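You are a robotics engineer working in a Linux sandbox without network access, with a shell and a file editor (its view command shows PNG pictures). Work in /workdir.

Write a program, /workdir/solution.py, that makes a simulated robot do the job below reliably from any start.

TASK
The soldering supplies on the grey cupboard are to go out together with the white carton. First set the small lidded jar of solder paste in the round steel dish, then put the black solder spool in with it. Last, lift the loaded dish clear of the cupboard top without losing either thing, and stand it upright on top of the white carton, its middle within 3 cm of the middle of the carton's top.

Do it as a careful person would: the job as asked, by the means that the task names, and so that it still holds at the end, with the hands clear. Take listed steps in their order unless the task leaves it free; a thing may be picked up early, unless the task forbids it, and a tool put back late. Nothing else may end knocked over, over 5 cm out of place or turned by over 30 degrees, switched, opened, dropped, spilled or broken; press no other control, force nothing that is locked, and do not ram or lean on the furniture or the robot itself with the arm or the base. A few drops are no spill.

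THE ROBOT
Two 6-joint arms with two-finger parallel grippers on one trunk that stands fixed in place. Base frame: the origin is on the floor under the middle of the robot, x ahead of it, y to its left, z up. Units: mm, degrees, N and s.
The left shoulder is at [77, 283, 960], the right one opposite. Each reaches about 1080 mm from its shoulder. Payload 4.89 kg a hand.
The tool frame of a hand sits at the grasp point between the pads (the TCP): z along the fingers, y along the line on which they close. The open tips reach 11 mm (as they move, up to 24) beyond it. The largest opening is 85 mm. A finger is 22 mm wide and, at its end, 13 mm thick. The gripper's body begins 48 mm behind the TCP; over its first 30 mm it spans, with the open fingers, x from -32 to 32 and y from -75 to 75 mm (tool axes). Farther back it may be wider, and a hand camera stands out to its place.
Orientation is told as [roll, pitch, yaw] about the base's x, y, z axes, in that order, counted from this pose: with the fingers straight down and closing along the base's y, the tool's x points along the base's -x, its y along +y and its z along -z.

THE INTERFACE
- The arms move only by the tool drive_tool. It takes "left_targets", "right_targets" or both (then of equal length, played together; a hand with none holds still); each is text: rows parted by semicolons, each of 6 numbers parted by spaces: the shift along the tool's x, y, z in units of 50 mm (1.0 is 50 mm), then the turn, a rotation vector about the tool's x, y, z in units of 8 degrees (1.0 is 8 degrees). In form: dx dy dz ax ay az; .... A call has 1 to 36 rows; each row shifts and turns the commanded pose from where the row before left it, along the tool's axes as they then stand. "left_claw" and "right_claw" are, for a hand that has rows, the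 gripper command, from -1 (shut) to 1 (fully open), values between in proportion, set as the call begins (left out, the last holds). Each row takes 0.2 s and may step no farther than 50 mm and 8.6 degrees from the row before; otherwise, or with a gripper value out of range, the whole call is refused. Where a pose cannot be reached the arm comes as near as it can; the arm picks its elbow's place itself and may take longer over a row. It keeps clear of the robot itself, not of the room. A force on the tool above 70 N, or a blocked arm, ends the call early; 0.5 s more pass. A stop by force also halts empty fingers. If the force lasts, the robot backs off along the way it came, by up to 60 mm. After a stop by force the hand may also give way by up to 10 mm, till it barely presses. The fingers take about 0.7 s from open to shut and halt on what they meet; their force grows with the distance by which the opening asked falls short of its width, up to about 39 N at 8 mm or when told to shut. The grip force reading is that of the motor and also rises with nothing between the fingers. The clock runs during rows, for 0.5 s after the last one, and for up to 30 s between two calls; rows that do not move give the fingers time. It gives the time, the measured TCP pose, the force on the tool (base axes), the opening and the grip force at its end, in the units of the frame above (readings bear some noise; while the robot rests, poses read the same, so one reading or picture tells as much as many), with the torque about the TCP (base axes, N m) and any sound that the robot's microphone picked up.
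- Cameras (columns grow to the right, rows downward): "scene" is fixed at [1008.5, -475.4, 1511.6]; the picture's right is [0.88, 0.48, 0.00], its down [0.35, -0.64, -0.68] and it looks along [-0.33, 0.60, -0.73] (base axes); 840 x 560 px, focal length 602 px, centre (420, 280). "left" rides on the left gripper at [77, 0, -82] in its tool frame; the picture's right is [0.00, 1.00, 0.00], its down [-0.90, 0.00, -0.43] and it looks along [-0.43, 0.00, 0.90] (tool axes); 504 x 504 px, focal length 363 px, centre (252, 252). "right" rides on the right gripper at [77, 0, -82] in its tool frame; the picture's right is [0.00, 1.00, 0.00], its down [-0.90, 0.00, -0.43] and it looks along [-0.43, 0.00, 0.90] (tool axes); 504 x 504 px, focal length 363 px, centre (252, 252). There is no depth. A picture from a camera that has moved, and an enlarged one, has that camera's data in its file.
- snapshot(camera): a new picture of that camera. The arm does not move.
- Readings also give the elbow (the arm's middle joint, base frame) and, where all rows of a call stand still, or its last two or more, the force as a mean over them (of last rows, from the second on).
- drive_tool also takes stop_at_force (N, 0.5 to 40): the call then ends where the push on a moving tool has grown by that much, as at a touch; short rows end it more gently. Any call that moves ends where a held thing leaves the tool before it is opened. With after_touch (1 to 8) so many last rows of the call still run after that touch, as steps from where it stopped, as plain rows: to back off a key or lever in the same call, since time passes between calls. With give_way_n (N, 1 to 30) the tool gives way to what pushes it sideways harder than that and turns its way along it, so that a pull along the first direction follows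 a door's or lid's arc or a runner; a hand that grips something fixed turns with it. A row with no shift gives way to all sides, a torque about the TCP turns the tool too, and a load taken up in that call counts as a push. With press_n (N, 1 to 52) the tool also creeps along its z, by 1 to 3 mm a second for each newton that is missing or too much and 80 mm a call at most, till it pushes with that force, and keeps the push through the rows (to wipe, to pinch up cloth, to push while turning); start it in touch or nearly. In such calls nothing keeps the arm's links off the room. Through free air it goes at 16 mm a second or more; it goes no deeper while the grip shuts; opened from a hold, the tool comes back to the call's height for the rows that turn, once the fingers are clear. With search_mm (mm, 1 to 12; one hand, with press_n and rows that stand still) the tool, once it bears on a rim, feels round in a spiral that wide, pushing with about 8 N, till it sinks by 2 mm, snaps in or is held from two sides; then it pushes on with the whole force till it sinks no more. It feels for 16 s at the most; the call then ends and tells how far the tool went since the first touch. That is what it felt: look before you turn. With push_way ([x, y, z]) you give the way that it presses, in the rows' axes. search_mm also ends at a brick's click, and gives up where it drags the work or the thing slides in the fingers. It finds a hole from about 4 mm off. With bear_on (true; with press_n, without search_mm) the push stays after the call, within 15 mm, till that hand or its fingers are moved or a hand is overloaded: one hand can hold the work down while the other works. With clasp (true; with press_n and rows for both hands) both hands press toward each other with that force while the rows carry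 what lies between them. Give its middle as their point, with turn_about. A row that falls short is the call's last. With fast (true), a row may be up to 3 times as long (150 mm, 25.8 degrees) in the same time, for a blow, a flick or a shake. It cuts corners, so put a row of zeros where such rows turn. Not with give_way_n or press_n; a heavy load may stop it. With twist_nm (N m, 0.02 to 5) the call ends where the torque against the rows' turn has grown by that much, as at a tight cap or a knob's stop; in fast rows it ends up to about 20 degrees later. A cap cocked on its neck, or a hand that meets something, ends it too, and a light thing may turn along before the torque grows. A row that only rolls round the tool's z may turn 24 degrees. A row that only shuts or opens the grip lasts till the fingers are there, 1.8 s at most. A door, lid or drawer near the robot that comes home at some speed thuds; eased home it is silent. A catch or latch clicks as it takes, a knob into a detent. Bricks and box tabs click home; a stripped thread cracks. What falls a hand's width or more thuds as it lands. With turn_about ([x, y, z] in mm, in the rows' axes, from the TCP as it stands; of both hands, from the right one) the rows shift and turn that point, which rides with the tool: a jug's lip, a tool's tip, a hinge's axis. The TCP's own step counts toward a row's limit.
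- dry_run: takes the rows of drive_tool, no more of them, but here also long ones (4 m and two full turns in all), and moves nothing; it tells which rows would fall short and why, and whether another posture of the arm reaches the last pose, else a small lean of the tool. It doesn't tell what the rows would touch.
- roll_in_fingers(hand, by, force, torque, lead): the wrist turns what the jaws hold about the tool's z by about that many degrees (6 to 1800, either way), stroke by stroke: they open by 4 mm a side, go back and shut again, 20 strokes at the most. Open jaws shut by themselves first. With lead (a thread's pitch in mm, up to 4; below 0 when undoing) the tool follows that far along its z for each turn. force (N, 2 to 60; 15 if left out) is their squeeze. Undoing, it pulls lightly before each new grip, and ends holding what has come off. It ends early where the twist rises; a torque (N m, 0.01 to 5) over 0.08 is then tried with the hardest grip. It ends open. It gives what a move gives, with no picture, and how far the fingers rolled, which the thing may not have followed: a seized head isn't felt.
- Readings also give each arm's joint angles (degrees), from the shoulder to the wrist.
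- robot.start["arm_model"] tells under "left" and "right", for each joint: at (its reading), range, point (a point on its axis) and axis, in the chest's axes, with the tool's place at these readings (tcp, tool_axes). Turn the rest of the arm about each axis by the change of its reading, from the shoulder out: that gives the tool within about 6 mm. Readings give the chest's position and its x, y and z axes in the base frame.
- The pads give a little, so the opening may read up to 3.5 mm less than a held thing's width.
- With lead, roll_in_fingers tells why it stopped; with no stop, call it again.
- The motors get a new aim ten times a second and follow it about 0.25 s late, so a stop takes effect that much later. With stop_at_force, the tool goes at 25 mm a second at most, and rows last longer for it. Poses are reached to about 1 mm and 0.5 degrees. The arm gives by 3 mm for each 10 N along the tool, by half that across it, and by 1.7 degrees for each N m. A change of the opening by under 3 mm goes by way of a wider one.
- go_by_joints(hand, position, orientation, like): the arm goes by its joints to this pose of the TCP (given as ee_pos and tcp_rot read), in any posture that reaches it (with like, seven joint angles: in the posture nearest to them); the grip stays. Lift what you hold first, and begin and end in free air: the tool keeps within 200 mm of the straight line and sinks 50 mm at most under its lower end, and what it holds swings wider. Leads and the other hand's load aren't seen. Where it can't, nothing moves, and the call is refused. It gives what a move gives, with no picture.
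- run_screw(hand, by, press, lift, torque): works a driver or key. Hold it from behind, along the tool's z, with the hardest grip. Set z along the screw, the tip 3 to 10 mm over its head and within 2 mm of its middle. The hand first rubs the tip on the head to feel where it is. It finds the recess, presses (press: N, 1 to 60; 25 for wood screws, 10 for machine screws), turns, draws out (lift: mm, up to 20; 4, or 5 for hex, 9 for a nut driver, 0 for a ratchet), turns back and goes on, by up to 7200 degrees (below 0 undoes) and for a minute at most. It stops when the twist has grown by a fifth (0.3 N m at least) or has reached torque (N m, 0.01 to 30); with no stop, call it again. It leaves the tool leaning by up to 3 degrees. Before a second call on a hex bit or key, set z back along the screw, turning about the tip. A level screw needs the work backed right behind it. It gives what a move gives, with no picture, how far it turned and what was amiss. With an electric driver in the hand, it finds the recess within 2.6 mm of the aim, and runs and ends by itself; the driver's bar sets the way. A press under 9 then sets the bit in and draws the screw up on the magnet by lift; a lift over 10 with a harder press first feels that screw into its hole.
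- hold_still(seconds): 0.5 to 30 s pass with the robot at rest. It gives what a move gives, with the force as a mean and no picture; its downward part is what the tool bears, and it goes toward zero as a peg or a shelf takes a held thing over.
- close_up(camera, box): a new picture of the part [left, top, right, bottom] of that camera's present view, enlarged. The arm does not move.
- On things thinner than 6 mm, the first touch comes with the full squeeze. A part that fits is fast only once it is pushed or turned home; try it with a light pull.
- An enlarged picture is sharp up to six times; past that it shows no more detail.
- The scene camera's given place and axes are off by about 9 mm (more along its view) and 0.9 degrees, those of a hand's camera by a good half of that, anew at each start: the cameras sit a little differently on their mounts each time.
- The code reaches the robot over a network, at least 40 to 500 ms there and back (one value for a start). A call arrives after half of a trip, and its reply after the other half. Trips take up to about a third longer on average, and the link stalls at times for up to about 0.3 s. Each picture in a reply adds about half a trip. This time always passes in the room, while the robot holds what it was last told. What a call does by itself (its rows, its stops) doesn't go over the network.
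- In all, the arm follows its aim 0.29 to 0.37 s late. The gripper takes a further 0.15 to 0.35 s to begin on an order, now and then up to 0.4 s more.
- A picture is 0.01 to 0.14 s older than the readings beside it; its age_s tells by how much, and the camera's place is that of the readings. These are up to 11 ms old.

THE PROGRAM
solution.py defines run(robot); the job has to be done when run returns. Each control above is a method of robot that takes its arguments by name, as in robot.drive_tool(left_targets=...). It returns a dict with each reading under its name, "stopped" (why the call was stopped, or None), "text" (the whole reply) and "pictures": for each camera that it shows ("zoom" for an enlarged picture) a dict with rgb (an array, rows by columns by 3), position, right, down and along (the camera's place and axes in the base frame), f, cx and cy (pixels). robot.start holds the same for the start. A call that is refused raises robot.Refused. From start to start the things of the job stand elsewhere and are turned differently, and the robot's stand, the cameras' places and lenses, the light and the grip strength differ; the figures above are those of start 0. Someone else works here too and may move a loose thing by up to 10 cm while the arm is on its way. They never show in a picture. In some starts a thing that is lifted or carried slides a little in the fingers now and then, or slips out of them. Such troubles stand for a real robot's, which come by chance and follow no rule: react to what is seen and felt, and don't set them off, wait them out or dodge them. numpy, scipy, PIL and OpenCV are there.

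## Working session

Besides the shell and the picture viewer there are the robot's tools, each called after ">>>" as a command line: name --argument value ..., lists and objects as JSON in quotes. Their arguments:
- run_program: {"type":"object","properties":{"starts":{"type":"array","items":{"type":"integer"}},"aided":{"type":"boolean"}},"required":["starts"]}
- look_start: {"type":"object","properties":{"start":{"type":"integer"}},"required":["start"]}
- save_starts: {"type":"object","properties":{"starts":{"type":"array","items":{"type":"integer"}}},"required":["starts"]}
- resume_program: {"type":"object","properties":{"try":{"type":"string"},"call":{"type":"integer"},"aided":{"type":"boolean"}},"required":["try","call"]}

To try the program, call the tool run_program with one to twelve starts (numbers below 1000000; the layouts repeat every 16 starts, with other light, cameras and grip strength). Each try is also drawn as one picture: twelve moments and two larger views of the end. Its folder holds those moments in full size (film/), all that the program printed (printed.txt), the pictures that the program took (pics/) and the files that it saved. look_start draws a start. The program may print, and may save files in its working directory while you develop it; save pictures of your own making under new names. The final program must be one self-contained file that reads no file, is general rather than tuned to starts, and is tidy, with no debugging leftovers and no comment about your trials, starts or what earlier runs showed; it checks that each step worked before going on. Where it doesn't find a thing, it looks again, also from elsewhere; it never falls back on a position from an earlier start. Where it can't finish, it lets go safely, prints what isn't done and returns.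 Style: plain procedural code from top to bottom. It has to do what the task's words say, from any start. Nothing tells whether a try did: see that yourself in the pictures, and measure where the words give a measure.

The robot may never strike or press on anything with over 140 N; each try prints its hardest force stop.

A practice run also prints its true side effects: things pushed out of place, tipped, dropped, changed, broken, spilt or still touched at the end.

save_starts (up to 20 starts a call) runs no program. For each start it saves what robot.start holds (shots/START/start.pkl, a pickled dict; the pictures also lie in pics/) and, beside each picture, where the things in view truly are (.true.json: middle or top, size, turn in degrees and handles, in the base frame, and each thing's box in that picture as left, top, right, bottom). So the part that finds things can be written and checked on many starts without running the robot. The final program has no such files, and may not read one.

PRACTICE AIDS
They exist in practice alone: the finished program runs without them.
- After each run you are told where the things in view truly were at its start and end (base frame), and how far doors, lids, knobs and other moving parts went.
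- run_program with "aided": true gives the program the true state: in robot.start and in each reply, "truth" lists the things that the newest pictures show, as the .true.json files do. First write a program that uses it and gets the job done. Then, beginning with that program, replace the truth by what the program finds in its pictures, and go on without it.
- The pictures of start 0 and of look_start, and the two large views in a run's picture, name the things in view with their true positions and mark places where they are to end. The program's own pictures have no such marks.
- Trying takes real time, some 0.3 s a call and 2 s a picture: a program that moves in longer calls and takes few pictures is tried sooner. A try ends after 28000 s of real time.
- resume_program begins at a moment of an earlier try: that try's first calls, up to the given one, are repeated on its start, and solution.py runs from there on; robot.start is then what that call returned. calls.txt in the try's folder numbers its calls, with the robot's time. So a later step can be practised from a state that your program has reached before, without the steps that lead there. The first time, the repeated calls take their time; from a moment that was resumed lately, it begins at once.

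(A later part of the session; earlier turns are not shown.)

>>> run_program --starts '[173,208,209,210,212,213,214,215,216,217,218,220]' --aided true

```text
start 173: the program ran to its end; ended at 230 s after 144 calls; force stops 0; side effects: none; picture: runs/029_start173/film.png
truly, at the start (base frame, mm): solder paste jar middle [970.0, 100.0, 814.0], turned -90.0 degrees; steel dish middle [899.0, -25.0, 818.0], turned -91.0 degrees; solder spool middle [1004.0, 27.0, 815.0], turned 140.0 degrees; sealed carton of phone screens middle [857.0, -202.0, 830.0], turned 100.0 degrees; blue keypad phone middle [880.0, -360.0, 806.0], turned -90.0 degrees
truly, at the end (base frame, mm): solder paste jar middle [830.0, -201.0, 878.0], turned -77.0 degrees; steel dish middle [855.0, -201.0, 878.0], turned -79.0 degrees; solder spool middle [865.0, -198.0, 879.0], turned -86.0 degrees; sealed carton of phone screens middle [857.0, -202.0, 830.0], turned 100.0 degrees
truly, parts that move: buzzers drawer slides from 0 (shut) to 113 (open) mm: 0 at the start, 0 to 0 on the way, 0 at the end; shields drawer slides from 0 (shut) to 113 (open) mm: -0 at the start, -0 to -0 on the way, -0 at the end; speakers drawer slides from 0 (shut) to 113 (open) mm: -0 at the start, -0 to -0 on the way, -0 at the end; flex strips drawer slides from 0 (shut) to 113 (open) mm: 0 at the start, 0 to 0 on the way, 0 at the end; sockets drawer slides from 0 (shut) to 113 (open) mm: -0 at the start, -0 to -0 on the way, -0 at the end; antennas drawer slides from 0 (shut) to 113 (open) mm: -0 at the start, -0 to -0 on the way, -0 at the end; picks drawer slides from 0 (shut) to 113 (open) mm: 0 at the start, 0 to 0 on the way, 0 at the end; sim trays drawer slides from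 0 (shut) to 113 (open) mm: 0 at the start, 0 to 0 on the way, 0 at the end
The jar and the spool are in the dish, and the dish stands on the middle of the carton.

start 208: the program ran to its end; ended at 149 s after 101 calls; force stops 0; side effects: none; picture: runs/029_start208/film.png
truly, at the start (base frame, mm): solder paste jar middle [920.0, 150.0, 814.0], turned -90.0 degrees; steel dish middle [834.0, 44.0, 818.0], turned 55.0 degrees; solder spool middle [844.0, 171.0, 815.0], turned -29.0 degrees; sealed carton of phone screens middle [830.0, -140.0, 830.0], turned -90.0 degrees
truly, at the end (base frame, mm): solder paste jar middle [805.0, -136.0, 878.0], turned -89.0 degrees; steel dish middle [830.0, -140.0, 878.0], turned 55.0 degrees; solder spool middle [843.0, -141.0, 879.0], turned 1.0 degrees; sealed carton of phone screens middle [830.0, -140.0, 830.0], turned -90.0 degrees
truly, parts that move: buzzers drawer slides from 0 (shut) to 113 (open) mm: 0 at the start, 0 to 0 on the way, 0 at the end; shields drawer slides from 0 (shut) to 113 (open) mm: -0 at the start, -0 to -0 on the way, -0 at the end; speakers drawer slides from 0 (shut) to 113 (open) mm: -0 at the start, -0 to -0 on the way, -0 at the end; flex strips drawer slides from 0 (shut) to 113 (open) mm: 0 at the start, 0 to 0 on the way, 0 at the end; sockets drawer slides from 0 (shut) to 113 (open) mm: -0 at the start, -0 to -0 on the way, -0 at the end; antennas drawer slides from 0 (shut) to 113 (open) mm: -0 at the start, -0 to -0 on the way, -0 at the end; picks drawer slides from 0 (shut) to 113 (open) mm: 0 at the start, 0 to 0 on the way, 0 at the end; sim trays drawer slides from 0 (shut) to 113 (open) mm: 0 at the start, 0 to 0 on the way, 0 at the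 end
The jar and the spool are in the dish, and the dish stands on the middle of the carton.

start 209: the program ran to its end; ended at 173 s after 116 calls; force stops 0; side effects: none; picture: runs/029_start209/film.png
truly, at the start (base frame, mm): solder paste jar middle [920.0, 100.0, 814.0], turned -90.0 degrees; steel dish middle [850.0, 0.0, 818.0], turned -90.0 degrees; solder spool middle [796.0, 101.0, 815.0], turned 60.0 degrees; sealed carton of phone screens middle [830.0, -190.0, 830.0], turned -90.0 degrees; new battery middle [850.0, 300.0, 802.0], turned -84.0 degrees; flat battery middle [850.0, 210.0, 802.0], turned -94.0 degrees; blue keypad phone middle [830.0, -360.0, 806.0], turned -90.0 degrees
truly, at the end (base frame, mm): solder paste jar middle [805.0, -186.0, 878.0], turned -89.0 degrees; steel dish middle [829.0, -190.0, 878.0], turned -89.0 degrees; solder spool middle [841.0, -195.0, 879.0], turned 3.0 degrees; sealed carton of phone screens middle [830.0, -190.0, 830.0], turned -90.0 degrees
truly, parts that move: buzzers drawer slides from 0 (shut) to 113 (open) mm: 0 at the start, 0 to 0 on the way, 0 at the end; shields drawer slides from 0 (shut) to 113 (open) mm: -0 at the start, -0 to -0 on the way, -0 at the end; speakers drawer slides from 0 (shut) to 113 (open) mm: -0 at the start, -0 to -0 on the way, -0 at the end; flex strips drawer slides from 0 (shut) to 113 (open) mm: 0 at the start, 0 to 0 on the way, 0 at the end; sockets drawer slides from 0 (shut) to 113 (open) mm: -0 at the start, -0 to -0 on the way, -0 at the end; antennas drawer slides from 0 (shut) to 113 (open) mm: -0 at the start, -0 to -0 on the way, -0 at the end; picks drawer slides from 0 (shut) to 113 (open) mm: 0 at the start, 0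 to 0 on the way, 0 at the end; sim trays drawer slides from 0 (shut) to 113 (open) mm: 0 at the start, 0 to 0 on the way, 0 at the end
The jar and the spool are in the dish, and the dish stands on the middle of the carton.

start 210: the program ran to its end; ended at 170 s after 114 calls; force stops 0; side effects: none; picture: runs/029_start210/film.png
truly, at the start (base frame, mm): solder paste jar middle [920.0, 150.0, 814.0], turned -90.0 degrees; steel dish middle [850.0, 50.0, 818.0], turned -90.0 degrees; solder spool middle [801.0, 176.0, 815.0], turned 179.0 degrees; sealed carton of phone screens middle [830.0, -140.0, 830.0], turned -90.0 degrees; blue keypad phone middle [830.0, -310.0, 806.0], turned -90.0 degrees; new battery middle [850.0, 350.0, 802.0], turned -84.0 degrees; flat battery middle [850.0, 260.0, 802.0], turned -94.0 degrees
truly, at the end (base frame, mm): solder paste jar middle [808.0, -146.0, 878.0], turned -64.0 degrees; steel dish middle [832.0, -140.0, 878.0], turned -64.0 degrees; solder spool middle [845.0, -136.0, 879.0], turned -71.0 degrees; sealed carton of phone screens middle [830.0, -140.0, 830.0], turned -90.0 degrees
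truly, parts that move: buzzers drawer slides from 0 (shut) to 113 (open) mm: 0 at the start, 0 to 0 on the way, 0 at the end; shields drawer slides from 0 (shut) to 113 (open) mm: -0 at the start, -0 to -0 on the way, -0 at the end; speakers drawer slides from 0 (shut) to 113 (open) mm: -0 at the start, -0 to -0 on the way, -0 at the end; flex strips drawer slides from 0 (shut) to 113 (open) mm: 0 at the start, 0 to 0 on the way, 0 at the end; sockets drawer slides from 0 (shut) to 113 (open) mm: -0 at the start, -0 to -0 on the way, -0 at the end; antennas drawer slides from 0 (shut) to 113 (open) mm: -0 at the start, -0 to -0 on the way, -0 at the end; picks drawer slides from 0 (shut) to 113 (open) mm: 0 at the start, 0 to 0 on the way, 0 at the end; sim trays drawer slides from 0 (shut) to 113 (open) mm: 0 at the start, 0 to 0 on the way, 0 at the end
The jar and the spool are in the dish, and the dish stands on the middle of the carton.

start 212: the program ran to its end; ended at 203 s after 109 calls; force stops 0; side effects: none; picture: runs/029_start212/film.png
truly, at the start (base frame, mm): solder paste jar middle [920.0, 150.0, 814.0], turned -90.0 degrees; steel dish middle [850.0, 50.0, 818.0], turned -90.0 degrees; solder spool middle [804.0, 183.0, 815.0], turned 176.0 degrees; sealed carton of phone screens middle [830.0, -140.0, 830.0], turned -90.0 degrees; blue keypad phone middle [830.0, -310.0, 806.0], turned -90.0 degrees; wiping cloth middle [994.0, -273.0, 803.0]; flat battery middle [850.0, 260.0, 802.0], turned -94.0 degrees; new battery middle [850.0, 350.0, 802.0], turned -84.0 degrees; battery charger middle [990.0, -60.0, 813.0], turned -90.0 degrees
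truly, at the end (base frame, mm): solder paste jar middle [807.0, -147.0, 878.0], turned -66.0 degrees; steel dish middle [830.0, -139.0, 878.0], turned -58.0 degrees; solder spool middle [843.0, -138.0, 879.0], turned -72.0 degrees; sealed carton of phone screens middle [830.0, -140.0, 830.0], turned -90.0 degrees
truly, parts that move: buzzers drawer slides from 0 (shut) to 113 (open) mm: 0 at the start, 0 to 0 on the way, 0 at the end; shields drawer slides from 0 (shut) to 113 (open) mm: -0 at the start, -0 to -0 on the way, -0 at the end; speakers drawer slides from 0 (shut) to 113 (open) mm: -0 at the start, -0 to -0 on the way, -0 at the end; flex strips drawer slides from 0 (shut) to 113 (open) mm: 0 at the start, 0 to 0 on the way, 0 at the end; sockets drawer slides from 0 (shut) to 113 (open) mm: -0 at the start, -0 to -0 on the way, -0 at the end; antennas drawer slides from 0 (shut) to 113 (open) mm: -0 at the start, -0 to -0 on the way, -0 at the end; picks drawer slides from 0 (shut) to 113 (open) mm: 0 at the start, 0 to 0 on the way, 0 at the end; sim trays drawer slides from 0 (shut) to 113 (open) mm: 0 at the start, 0 to 0 on the way, 0 at the end
The jar and the spool are in the dish, and the dish stands on the middle of the carton.

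start 213: the program ran to its end; ended at 151 s after 104 calls; force stops 0; side effects: none; picture: runs/029_start213/film.png
truly, at the start (base frame, mm): solder paste jar middle [920.0, 200.0, 814.0], turned -90.0 degrees; steel dish middle [807.0, 98.0, 818.0], turned 92.0 degrees; solder spool middle [851.0, 212.0, 815.0], turned 144.0 degrees; sealed carton of phone screens middle [822.0, -97.0, 830.0], turned -82.0 degrees
truly, at the end (base frame, mm): solder paste jar middle [798.0, -96.0, 878.0], turned -91.0 degrees; steel dish middle [823.0, -96.0, 878.0], turned 101.0 degrees; solder spool middle [835.0, -98.0, 878.0], turned 13.0 degrees; sealed carton of phone screens middle [822.0, -97.0, 830.0], turned -82.0 degrees
truly, parts that move: buzzers drawer slides from 0 (shut) to 113 (open) mm: 0 at the start, 0 to 0 on the way, 0 at the end; shields drawer slides from 0 (shut) to 113 (open) mm: -0 at the start, -0 to -0 on the way, -0 at the end; speakers drawer slides from 0 (shut) to 113 (open) mm: -0 at the start, -0 to -0 on the way, -0 at the end; flex strips drawer slides from 0 (shut) to 113 (open) mm: 0 at the start, 0 to 0 on the way, 0 at the end; sockets drawer slides from 0 (shut) to 113 (open) mm: -0 at the start, -0 to -0 on the way, -0 at the end; antennas drawer slides from 0 (shut) to 113 (open) mm: -0 at the start, -0 to -0 on the way, -0 at the end; picks drawer slides from 0 (shut) to 113 (open) mm: 0 at the start, 0 to 0 on the way, 0 at the end; sim trays drawer slides from 0 (shut) to 113 (open) mm: 0 at the start, 0 to 0 on the way, 0 at the end
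The jar and the spool are in the dish, and the dish stands on the middle of the carton.

start 214: the program ran to its end; ended at 224 s after 126 calls; force stops 0; side effects: none; picture: runs/029_start214/film.png
truly, at the start (base frame, mm): solder paste jar middle [920.0, 100.0, 814.0], turned -90.0 degrees; steel dish middle [911.0, 9.0, 818.0], turned 81.0 degrees; solder spool middle [795.0, 40.0, 815.0], turned -5.0 degrees; sealed carton of phone screens middle [830.0, -190.0, 830.0], turned -90.0 degrees; new battery middle [850.0, 300.0, 802.0], turned -84.0 degrees; flat battery middle [850.0, 210.0, 802.0], turned -94.0 degrees; lid middle [920.0, 100.0, 825.0], turned -90.0 degrees; screws drawer middle [1069.0, 293.0, 1026.0], slid to 0.0 (shut 0.0, open 113.0); cameras drawer middle [1069.0, 293.0, 974.0], slid to -0.0 (shut 0.0, open 113.0); sim trays drawer middle [1069.0, 204.0, 1026.0], slid to 0.0 (shut 0.0, open 113.0); ports drawer middle [1069.0, 204.0, 974.0], slid to 0.0 (shut 0.0, open 113.0); keys drawer middle [1069.0, 293.0, 922.0], slid to 0.0 (shut 0.0, open 113.0); mics drawer middle [1069.0, 204.0, 922.0], slid to 0.0 (shut 0.0, open 113.0); blue keypad phone middle [830.0, -360.0, 806.0], turned -90.0 degrees; speakers drawer middle [1069.0, 115.0, 1026.0], slid to -0.0 (shut 0.0, open 113.0); chips drawer middle [1069.0, 293.0, 870.0], slid to -0.0 (shut 0.0, open 113.0)
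truly, at the end (base frame, mm): solder paste jar middle [809.0, -186.0, 878.0], turned -87.0 degrees; steel dish middle [835.0, -189.0, 878.0], turned 81.0 degrees; solder spool middle [848.0, -193.0, 879.0], turned -7.0 degrees; sealed carton of phone screens middle [830.0, -190.0, 830.0], turned -90.0 degrees
truly, parts that move: screws drawer slides from 0 (shut) to 113 (open) mm: 0 at the start, 0 to 0 on the way, 0 at the end; cameras drawer slides from 0 (shut) to 113 (open) mm: -0 at the start, -0 to -0 on the way, -0 at the end; sim trays drawer slides from 0 (shut) to 113 (open) mm: 0 at the start, 0 to 0 on the way, 0 at the end; ports drawer slides from 0 (shut) to 113 (open) mm: 0 at the start, 0 to 0 on the way, 0 at the end; keys drawer slides from 0 (shut) to 113 (open) mm: 0 at the start, 0 to 0 on the way, 0 at the end; mics drawer slides from 0 (shut) to 113 (open) mm: 0 at the start, 0 to 0 on the way, 0 at the end; speakers drawer slides from 0 (shut) to 113 (open) mm: -0 at the start, -0 to -0 on the way, -0 at the end; chips drawer slides from 0 (shut) to 113 (open) mm: -0 at the start, -0 to -0 on the way, -0 at the end
The jar and the spool are in the dish, and the dish stands on the middle of the carton.

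start 215: the program ran to its end; ended at 148 s after 99 calls; force stops 0; side effects: none; picture: runs/029_start215/film.png
truly, at the start (base frame, mm): solder paste jar middle [920.0, 100.0, 814.0], turned -90.0 degrees; steel dish middle [823.0, -4.0, 818.0], turned 78.0 degrees; solder spool middle [844.0, 118.0, 815.0], turned -5.0 degrees; sealed carton of phone screens middle [830.0, -190.0, 830.0], turned -90.0 degrees; new battery middle [850.0, 300.0, 802.0], turned -84.0 degrees; flat battery middle [850.0, 210.0, 802.0], turned -94.0 degrees; screws drawer middle [1069.0, 293.0, 1026.0], slid to 0.0 (shut 0.0, open 113.0); lid middle [920.0, 100.0, 825.0], turned -90.0 degrees; cameras drawer middle [1069.0, 293.0, 974.0], slid to -0.0 (shut 0.0, open 113.0); sim trays drawer middle [1069.0, 204.0, 1026.0], slid to 0.0 (shut 0.0, open 113.0); ports drawer middle [1069.0, 204.0, 974.0], slid to 0.0 (shut 0.0, open 113.0); keys drawer middle [1069.0, 293.0, 922.0], slid to 0.0 (shut 0.0, open 113.0)
truly, at the end (base frame, mm): solder paste jar middle [803.0, -186.0, 878.0], turned -90.0 degrees; steel dish middle [828.0, -190.0, 878.0], turned 77.0 degrees; solder spool middle [841.0, -190.0, 879.0], turned 5.0 degrees; sealed carton of phone screens middle [830.0, -190.0, 830.0], turned -90.0 degrees
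truly, parts that move: screws drawer slides from 0 (shut) to 113 (open) mm: 0 at the start, 0 to 0 on the way, 0 at the end; cameras drawer slides from 0 (shut) to 113 (open) mm: -0 at the start, -0 to -0 on the way, -0 at the end; sim trays drawer slides from 0 (shut) to 113 (open) mm: 0 at the start, 0 to 0 on the way, 0 at the end; ports drawer slides from 0 (shut) to 113 (open) mm: 0 at the start, 0 to 0 on the way, 0 at the end; keys drawer slides from 0 (shut) to 113 (open) mm: 0 at the start, 0 to 0 on the way, 0 at the end; speakers drawer slides from 0 (shut) to 113 (open) mm: -0 at the start, -0 to -0 on the way, -0 at the end; flex strips drawer slides from 0 (shut) to 113 (open) mm: 0 at the start, 0 to 0 on the way, 0 at the end; mics drawer slides from 0 (shut) to 113 (open) mm: 0 at the start, 0 to 0 on the way, 0 at the end
The jar and the spool are in the dish, and the dish stands on the middle of the carton.

start 216: the program ran to its end; ended at 228 s after 149 calls; force stops 0; side effects: none; picture: runs/029_start216/film.png
truly, at the start (base frame, mm): solder paste jar middle [920.0, 200.0, 814.0], turned -90.0 degrees; steel dish middle [850.0, 100.0, 818.0], turned -90.0 degrees; solder spool middle [947.0, 121.0, 815.0], turned 91.0 degrees; sealed carton of phone screens middle [815.0, -94.0, 830.0], turned -72.0 degrees; blue keypad phone middle [830.0, -260.0, 806.0], turned -90.0 degrees; flat battery middle [850.0, 310.0, 802.0], turned -94.0 degrees
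truly, at the end (base frame, mm): solder paste jar middle [791.0, -91.0, 878.0], turned -100.0 degrees; steel dish middle [814.0, -95.0, 878.0], turned -90.0 degrees; solder spool middle [827.0, -97.0, 878.0], turned 2.0 degrees; sealed carton of phone screens middle [815.0, -94.0, 830.0], turned -72.0 degrees
truly, parts that move: buzzers drawer slides from 0 (shut) to 113 (open) mm: 0 at the start, 0 to 0 on the way, 0 at the end; shields drawer slides from 0 (shut) to 113 (open) mm: -0 at the start, -0 to -0 on the way, -0 at the end; speakers drawer slides from 0 (shut) to 113 (open) mm: -0 at the start, -0 to -0 on the way, -0 at the end; flex strips drawer slides from 0 (shut) to 113 (open) mm: 0 at the start, 0 to 0 on the way, 0 at the end; sockets drawer slides from 0 (shut) to 113 (open) mm: -0 at the start, -0 to -0 on the way, -0 at the end; antennas drawer slides from 0 (shut) to 113 (open) mm: -0 at the start, -0 to -0 on the way, -0 at the end; picks drawer slides from 0 (shut) to 113 (open) mm: 0 at the start, 0 to 0 on the way, 0 at the end; sim trays drawer slides from 0 (shut) to 113 (open) mm: 0 at the start, 0 to 0 on the way, 0 at the end
The jar and the spool are in the dish, and the dish stands on the middle of the carton.

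start 217: the program ran to its end; ended at 250 s after 155 calls; force stops 0; side effects: none; picture: runs/029_start217/film.png
truly, at the start (base frame, mm): solder paste jar middle [920.0, 150.0, 814.0], turned -90.0 degrees; steel dish middle [836.0, 36.0, 818.0], turned 10.0 degrees; solder spool middle [773.0, 382.0, 815.0], turned -93.0 degrees; sealed carton of phone screens middle [830.0, -140.0, 830.0], turned -90.0 degrees; blue keypad phone middle [830.0, -310.0, 806.0], turned -90.0 degrees
truly, at the end (base frame, mm): solder paste jar middle [809.0, -151.0, 878.0], turned -54.0 degrees; steel dish middle [830.0, -141.0, 878.0], turned 43.0 degrees; solder spool middle [840.0, -141.0, 879.0], turned -65.0 degrees; sealed carton of phone screens middle [830.0, -140.0, 830.0], turned -90.0 degrees
truly, parts that move: buzzers drawer slides from 0 (shut) to 113 (open) mm: 0 at the start, 0 to 0 on the way, 0 at the end; shields drawer slides from 0 (shut) to 113 (open) mm: -0 at the start, -0 to -0 on the way, -0 at the end; speakers drawer slides from 0 (shut) to 113 (open) mm: -0 at the start, -0 to -0 on the way, -0 at the end; flex strips drawer slides from 0 (shut) to 113 (open) mm: 0 at the start, 0 to 0 on the way, 0 at the end; sockets drawer slides from 0 (shut) to 113 (open) mm: -0 at the start, -0 to -0 on the way, -0 at the end; antennas drawer slides from 0 (shut) to 113 (open) mm: -0 at the start, -0 to -0 on the way, -0 at the end; picks drawer slides from 0 (shut) to 113 (open) mm: 0 at the start, 0 to 0 on the way, 0 at the end; sim trays drawer slides from 0 (shut) to 113 (open) mm: 0 at the start, 0 to 0 on the way, 0 at the end
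The jar and the spool are in the dish, and the dish stands on the middle of the carton.

start 218: the program ran to its end; ended at 202 s after 148 calls; force stops 0; side effects: none; picture: runs/029_start218/film.png
truly, at the start (base frame, mm): solder paste jar middle [920.0, 150.0, 814.0], turned -90.0 degrees; steel dish middle [823.0, 29.0, 818.0], turned 86.0 degrees; solder spool middle [928.0, 226.0, 815.0], turned -126.0 degrees; sealed carton of phone screens middle [830.0, -140.0, 830.0], turned -90.0 degrees; flat battery middle [850.0, 260.0, 802.0], turned -94.0 degrees; new battery middle [850.0, 350.0, 802.0], turned -84.0 degrees; lid middle [920.0, 150.0, 825.0], turned -90.0 degrees; sim trays drawer middle [1069.0, 254.0, 1026.0], slid to 0.0 (shut 0.0, open 113.0); screws drawer middle [1069.0, 343.0, 1026.0], slid to 0.0 (shut 0.0, open 113.0); ports drawer middle [1069.0, 254.0, 974.0], slid to 0.0 (shut 0.0, open 113.0); cameras drawer middle [1069.0, 343.0, 974.0], slid to -0.0 (shut 0.0, open 113.0); speakers drawer middle [1069.0, 165.0, 1026.0], slid to -0.0 (shut 0.0, open 113.0); mics drawer middle [1069.0, 254.0, 922.0], slid to 0.0 (shut 0.0, open 113.0); keys drawer middle [1069.0, 343.0, 922.0], slid to 0.0 (shut 0.0, open 113.0); flex strips drawer middle [1069.0, 165.0, 974.0], slid to 0.0 (shut 0.0, open 113.0)
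truly, at the end (base frame, mm): solder paste jar middle [813.0, -159.0, 878.0], turned -45.0 degrees; steel dish middle [831.0, -140.0, 878.0], turned 142.0 degrees; solder spool middle [840.0, -132.0, 879.0], turned -38.0 degrees; sealed carton of phone screens middle [830.0, -140.0, 830.0], turned -90.0 degrees
truly, parts that move: sim trays drawer slides from 0 (shut) to 113 (open) mm: 0 at the start, 0 to 0 on the way, 0 at the end; screws drawer slides from 0 (shut) to 113 (open) mm: 0 at the start, 0 to 0 on the way, 0 at the end; ports drawer slides from 0 (shut) to 113 (open) mm: 0 at the start, 0 to 0 on the way, 0 at the end; cameras drawer slides from 0 (shut) to 113 (open) mm: -0 at the start, -0 to -0 on the way, -0 at the end; speakers drawer slides from 0 (shut) to 113 (open) mm: -0 at the start, -0 to -0 on the way, -0 at the end; mics drawer slides from 0 (shut) to 113 (open) mm: 0 at the start, 0 to 0 on the way, 0 at the end; keys drawer slides from 0 (shut) to 113 (open) mm: 0 at the start, 0 to 0 on the way, 0 at the end; flex strips drawer slides from 0 (shut) to 113 (open) mm: 0 at the start, 0 to 0 on the way, 0 at the end
The jar and the spool are in the dish, and the dish stands on the middle of the carton.

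start 220: the program ran to its end; ended at 166 s after 100 calls; force stops 0; side effects: none; picture: runs/029_start220/film.png
truly, at the start (base frame, mm): solder paste jar middle [920.0, 100.0, 814.0], turned -90.0 degrees; steel dish middle [799.0, 3.0, 818.0], turned 96.0 degrees; solder spool middle [925.0, 24.0, 815.0], turned 50.0 degrees; sealed carton of phone screens middle [830.0, -190.0, 830.0], turned -90.0 degrees; flat battery middle [850.0, 210.0, 802.0], turned -94.0 degrees; new battery middle [850.0, 300.0, 802.0], turned -84.0 degrees
truly, at the end (base frame, mm): solder paste jar middle [811.0, -189.0, 878.0], turned -92.0 degrees; steel dish middle [832.0, -190.0, 878.0], turned 100.0 degrees; solder spool middle [846.0, -193.0, 879.0], turned 10.0 degrees; sealed carton of phone screens middle [830.0, -190.0, 830.0], turned -90.0 degrees
truly, parts that move: buzzers drawer slides from 0 (shut) to 113 (open) mm: 0 at the start, 0 to 0 on the way, 0 at the end; shields drawer slides from 0 (shut) to 113 (open) mm: -0 at the start, -0 to -0 on the way, -0 at the end; speakers drawer slides from 0 (shut) to 113 (open) mm: -0 at the start, -0 to -0 on the way, -0 at the end; flex strips drawer slides from 0 (shut) to 113 (open) mm: 0 at the start, 0 to 0 on the way, 0 at the end; sockets drawer slides from 0 (shut) to 113 (open) mm: -0 at the start, -0 to -0 on the way, -0 at the end; antennas drawer slides from 0 (shut) to 113 (open) mm: -0 at the start, -0 to -0 on the way, -0 at the end; picks drawer slides from 0 (shut) to 113 (open) mm: 0 at the start, 0 to 0 on the way, 0 at the end; sim trays drawer slides from 0 (shut) to 113 (open) mm: 0 at the start, 0 to 0 on the way, 0 at the end
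The jar and the spool are in the dish, and the dish stands on the middle of the carton.
```

```bash
cd /workdir && python3 dev/sm.py $(cd runs; ls -d 029_*)
```

```text
== 029_start173
[1v] jar+ down(l p-20 y-10 z804) [1v] drag [1v] spool+ down(l p-20 y-40 z800) [1v] spool+ down(l p-20 y-30 z804) [1v] dish+ down(l p-30 y-30 z860) [1v]
== 029_start208
[1v] jar+ down(l p-10 y-10 z804) [1v] spool+ down(l p0 y-20 z804) [1v] dish+ down(l p-10 y10 z860) [1v]
== 029_start209
[1v] jar+ down(l p-10 y-10 z804) [1v] spool-FAIL@78.7 [1v] spool+ down(l p-10 y60 z804) [1v] dish+ down(l p-20 y0 z860) [1v]
== 029_start210
[1v] jar+ down(l p-10 y-10 z804) [1v] spool-FAIL@71.8 [1v] spool+ down(l p-10 y-110 z804) [1v] dish+ down(l p-10 y-30 z860) [1v]
== 029_start212
[1v] jar+ down(l p-10 y0 z804) [1v] spool+ down(l p-10 y-120 z804) [1v] dish+ down(l p-10 y-30 z860) [1v]
== 029_start213
[1v] jar+ down(l p-10 y0 z804) [1v] spool+ down(l p0 y140 z804) [1v] dish+ down(l p0 y0 z860) [1v]
== 029_start214
[1v] jar+ down(l p-10 y-10 z804) [1v] spool+ down(l p-20 y0 z804) [4v] dish+ down(l p-20 y0 z860) [1v]
== 029_start215
[1v] jar+ down(l p-10 y-10 z804) [1v] spool+ down(l p0 y10 z803) [1v] dish+ down(l p-20 y10 z860) [1v]
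== 029_start216
[1v] jar+ down(l p-10 y0 z804) [1v] spool+ down(l p-20 y-30 z800) [1v] spool-FAIL@132.2 [1v] spool+ down(l p0 y-30 z804) [1v] dish+ down(l p0 y0 z860) [1v]
== 029_start217
[2v] jar+ down(l p-10 y-10 z804) [2v] spool+ down(l p-40 y60 z800) [1v] spool-FAIL@142.1 [1v] spool+ down(l p-10 y-20 z804) [1v] dish+ down(l p-10 y-30 z860) [1v]
== 029_start218
[3v] jar+ down(l p-10 y0 z804) [2v] spool+ down(l p-20 y30 z800) [1v] spool+ down(l p-10 y-10 z804) [1v] dish+ down(l p0 y-20 z860) [1v]
== 029_start220
[1v] jar+ down(l p-10 y0 z803) [1v] spool+ down(r p-20 y50 z804) [1v] dish+ down(r p-10 y10 z860) [1v]
```

```bash
cd /workdir && cat dev/t6.py; echo ------; cat dev/fuzz.py; echo -----; cat dev/sm.py; mkdir -p bak && cp -r src bak/src_029
```

```text
import json,time,sys
exec(open('dev/clean.py').read())
np.set_printoptions(precision=1,suppress=True,linewidth=200)
def world(s):
    T={}
    for c in ['scene','left','right']:
        for t in json.load(open(f'shots/{s}/pics/000_{c}.true.json'))['things']: T[t['name']]=t
    th={}
    for k,n in {'jar':'solder paste jar','spool':'solder spool','dish':'steel dish','carton':'sealed carton of phone screens'}.items():
        th[k]={'kind':k,'base':np.array([*T[n]['centre'][:2],800.]),'turn':float(T[n]['yaw']) if k=='carton' else 0.}
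    th['spool']['turn']=(T['solder spool']['yaw']+224.)%360; th['spool']['base']-=6*heading(th['spool']['turn'])
    c=th['jar']['base']*[1,1,0]-[187,-270,0]
    bare=c+lattice(np.arange(50,200,16),np.arange(-480,-225,16),[800])
    return {'things':th,'corner':c,'busy':'left','detours':0,'tried':[],'bare':bare}
COSTS=[]
for _n in ('plan_move','plan_drag'):
    def _w(f):
        def g(*a):
            r=f(*a); COSTS.append(r[0]); return r
        return g
    globals()[_n]=_w(globals()[_n])
def sim(job,verbose=True):
    out=[]
    for i in range(11):
        step=next_step(job)
        if step is None: return True,out
        kind,sf=step; t=time.process_time(); COSTS.clear(); plan=choose_plan(job,kind,sf); cs='c'+'/'.join('%.1f'%c for c in COSTS)
        th=job['things'][kind]
        if plan is None: out.append('STUCK '+kind); return False,out
        if plan[0] is carry:
            sf,g,sp=plan[1:]; d=sp[:3]-job['things']['dish']['base']
            out.append('%s>%s %s p%d y%d>%d o%d%s %s %.0fs'%(kind,sf.__name__[:4],g['hand'][0],g['pitch'],g['yaw'],sp[3],g['opening']-GRIPPED_WIDTH[kind],' l%d'%g['lean'] if kind=='dish' else ' r%.0f'%np.hypot(*d[:2]),cs,time.process_time()-t))
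            t=time.process_time(); p0=holding_poses(g,th['base'],np.array([g['yaw']]))[0]; h=g['hand']
            job['tried'].append((th['base'].copy(),h,p0.copy()))
            r1=find_route(h,np.r_[job['corner'][:2]+[75,-350],1050,0,0,0],raised(p0,42),hand_balls(85),room_without(job))
            o=outline_balls({'kind':kind,'base':g['held'],'turn':th['turn']-g['yaw']},-3); o[:,:3]=o[:,:3]@tool_axes(np.r_[0,0,0,0,p0[4:]])
            e=entry_over(job,kind,sp[:3]); p0[2]+=e[2]-th['base'][2]
            r2=find_route(h,p0,holding_poses(g,e,sp[3:4])[0],np.vstack([hand_balls(GRIPPED_WIDTH[kind]),o]),room_without(job,*carried_with(job,kind)))
            out[-1]+=' R%s/%s %.0fs'%(r1 and len(r1),r2 and len(r2),time.process_time()-t)
            if r1 is None or r2 is None: continue
            for k in carried_with(job,kind)[1:]: job['things'][k]['base']=sp[:3]+turned(job['things'][k]['base']-th['base'],sp[3]-g['yaw'])
            th['base']=sp[:3].copy(); th['turn']+=sp[3]-g['yaw']; job['busy']=g['hand']
        else:
            job['tried'].append((th['base'].copy(),plan[1],plan[2]))
            r1=find_route(plan[1],np.r_[job['corner'][:2]+[75,-350],1050,0,0,0],raised(plan[2],25),hand_balls(4),room_without(job))
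            out.append('drag %s %s %s %s R%s %.0fs'%(plan[1][0],plan[2][3:],plan[3][:2],cs,r1 and len(r1),time.process_time()-t))
            if r1: th['base']=th['base']+plan[3]; job['busy']=plan[1]
    return False,out
def one(s):
    ok,out=sim(world(s)); return '%d %s %s'%(s,ok,' | '.join(out))
if __name__=='__main__':
    from multiprocessing import Pool
    for l in Pool(2).imap(one,[int(a) for a in sys.argv[1:]] or range(16)): print(l,flush=True)
------
import sys
src=open('dev/t6.py').read().split("if __name__")[0]; exec(src)
def rworld(seed):
    rng=np.random.default_rng(seed)
    c=np.array([rng.choice([733,733,733,733,783,683,633,533,433]),rng.choice([370,420,420,470,320]),0.])
    flat=[(117,-160,42,34),(117,-70,42,34),(97,-730,58,26),(261,-693,80,80)]
    def onflat(p,r): return any(abs(p[0]-x)<a+r and abs(p[1]-y)<b+r for x,y,a,b in flat)
    while True:
        carton={'kind':'carton','base':c+[rng.uniform(65,110),rng.uniform(-600,-545),800],'turn':90+rng.uniform(-20,20)}
        th={'carton':carton}; ok=True
        for k in ('jar','dish','spool'):
            for t in range(200):
                if k=='jar': p=np.array([187,-270.]) if rng.random()<0.7 else np.array([rng.uniform(30,225),rng.uniform(-430,-30)])
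                elif k=='dish': p=np.array([rng.uniform(55,195),rng.uniform(-420,-240)])
                else: p=np.array([rng.uniform(35,242),rng.uniform(-430,-30)])
                if onflat(p,RADIUS[k]): continue
                o={'kind':k,'base':c+[*p,800],'turn':rng.uniform(0,360) if k=='spool' else 0.}
                room=obstacles(c,list(th.values()))
                s=slack_of(outline_balls(o,6),o['base']+[1000,0,0],room)
                if s[1:].min()>3 and all(np.linalg.norm(o['base']-q['base'])>RADIUS[k]+RADIUS[q['kind']]+3 for q in th.values() if q['kind']!='carton'): th[k]=o; break
            else: ok=False
        if ok: break
    bare=[]
    for p in lattice(np.arange(50,196,16),np.arange(-470,-40,16)):
        if onflat(p,28): continue
        q=c+[*p,800]
        if slack_of(np.r_[q+10*UP,0][None],q+[1000,0,0],obstacles(c,list(th.values())))[1:].min()>28 and np.linalg.norm(q-th['dish']['base'])>78: bare.append(q)
    return {'things':th,'corner':c,'busy':'left','detours':0,'tried':[],'bare':np.array(bare).reshape(-1,3)}
def one(s):
    job=rworld(s); c=job['corner']; th=job['things']
    d='c%s '%c[:2]+' '.join('%s(%.0f,%.0f%s)'%(k[0],*(th[k]['base']-c)[:2],',%.0f'%th[k]['turn'] if k in('spool','carton') else '') for k in th)
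    try: ok,out=sim(job)
    except Exception as e: ok,out=False,['EXC '+repr(e)]
    return '%d %s %s || %s'%(s,ok,d,' | '.join(out))
if __name__=='__main__':
    from multiprocessing import Pool
    a=[int(x) for x in sys.argv[1:]]
    for l in Pool(2).imap(one,range(*a) if len(a)==2 and a[1]-a[0]>20 else a): print(l,flush=True)
-----
"""One line per action of a run."""
import sys,re
for run in sys.argv[1:]:
    print('==',run); last=None; out=[]
    L=open(f'/workdir/runs/{run}/trace.txt').read().split('\n')
    looks=0
    for l in L:
        t=l[:6].strip(); b=l[6:].strip()
        if b.startswith('go_and_look'): looks+=1
        elif b.startswith('survey'): out.append("[%dv%s]"%(looks,re.search(r"-> \((.*?)\)",b)[1])); looks=0
        elif b.startswith('take_hold'): out.append(b.split()[1]+('+' if 'True' in b else '-FAIL@'+t))
        elif b.startswith('set_down'):
            m=re.search(r'\{(\w)\w+ \S+ (\S+) \[.*\] \S+ \S+ (\S+)\} \[(\S+) (\S+) (\S+)\]',b); out.append(('down' if 'True' in b else 'DOWNFAIL@'+t)+'(%s p%s y%.0f z%.0f)'%(m[1],m[2],float(m[3]),float(m[6])))
        elif b.startswith('SHORT'): out.append('SHORT@'+t)
        elif b.startswith('drag'): out.append('drag')
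        elif b.startswith('put_away'): out.append('PUTAWAY@'+t)
        elif b.startswith('target_moved') and 'False' not in b: out.append(b.replace(' ','')+'@'+t)
        elif b.startswith('route') and 'None' in b: out.append('NOROUTE@'+t)
        elif 'stopped' in b and 'as much as was as' not in b: out.append('STOP@'+t+':'+b.split('hand):')[1][:28])
    print(' '.join(out))
```

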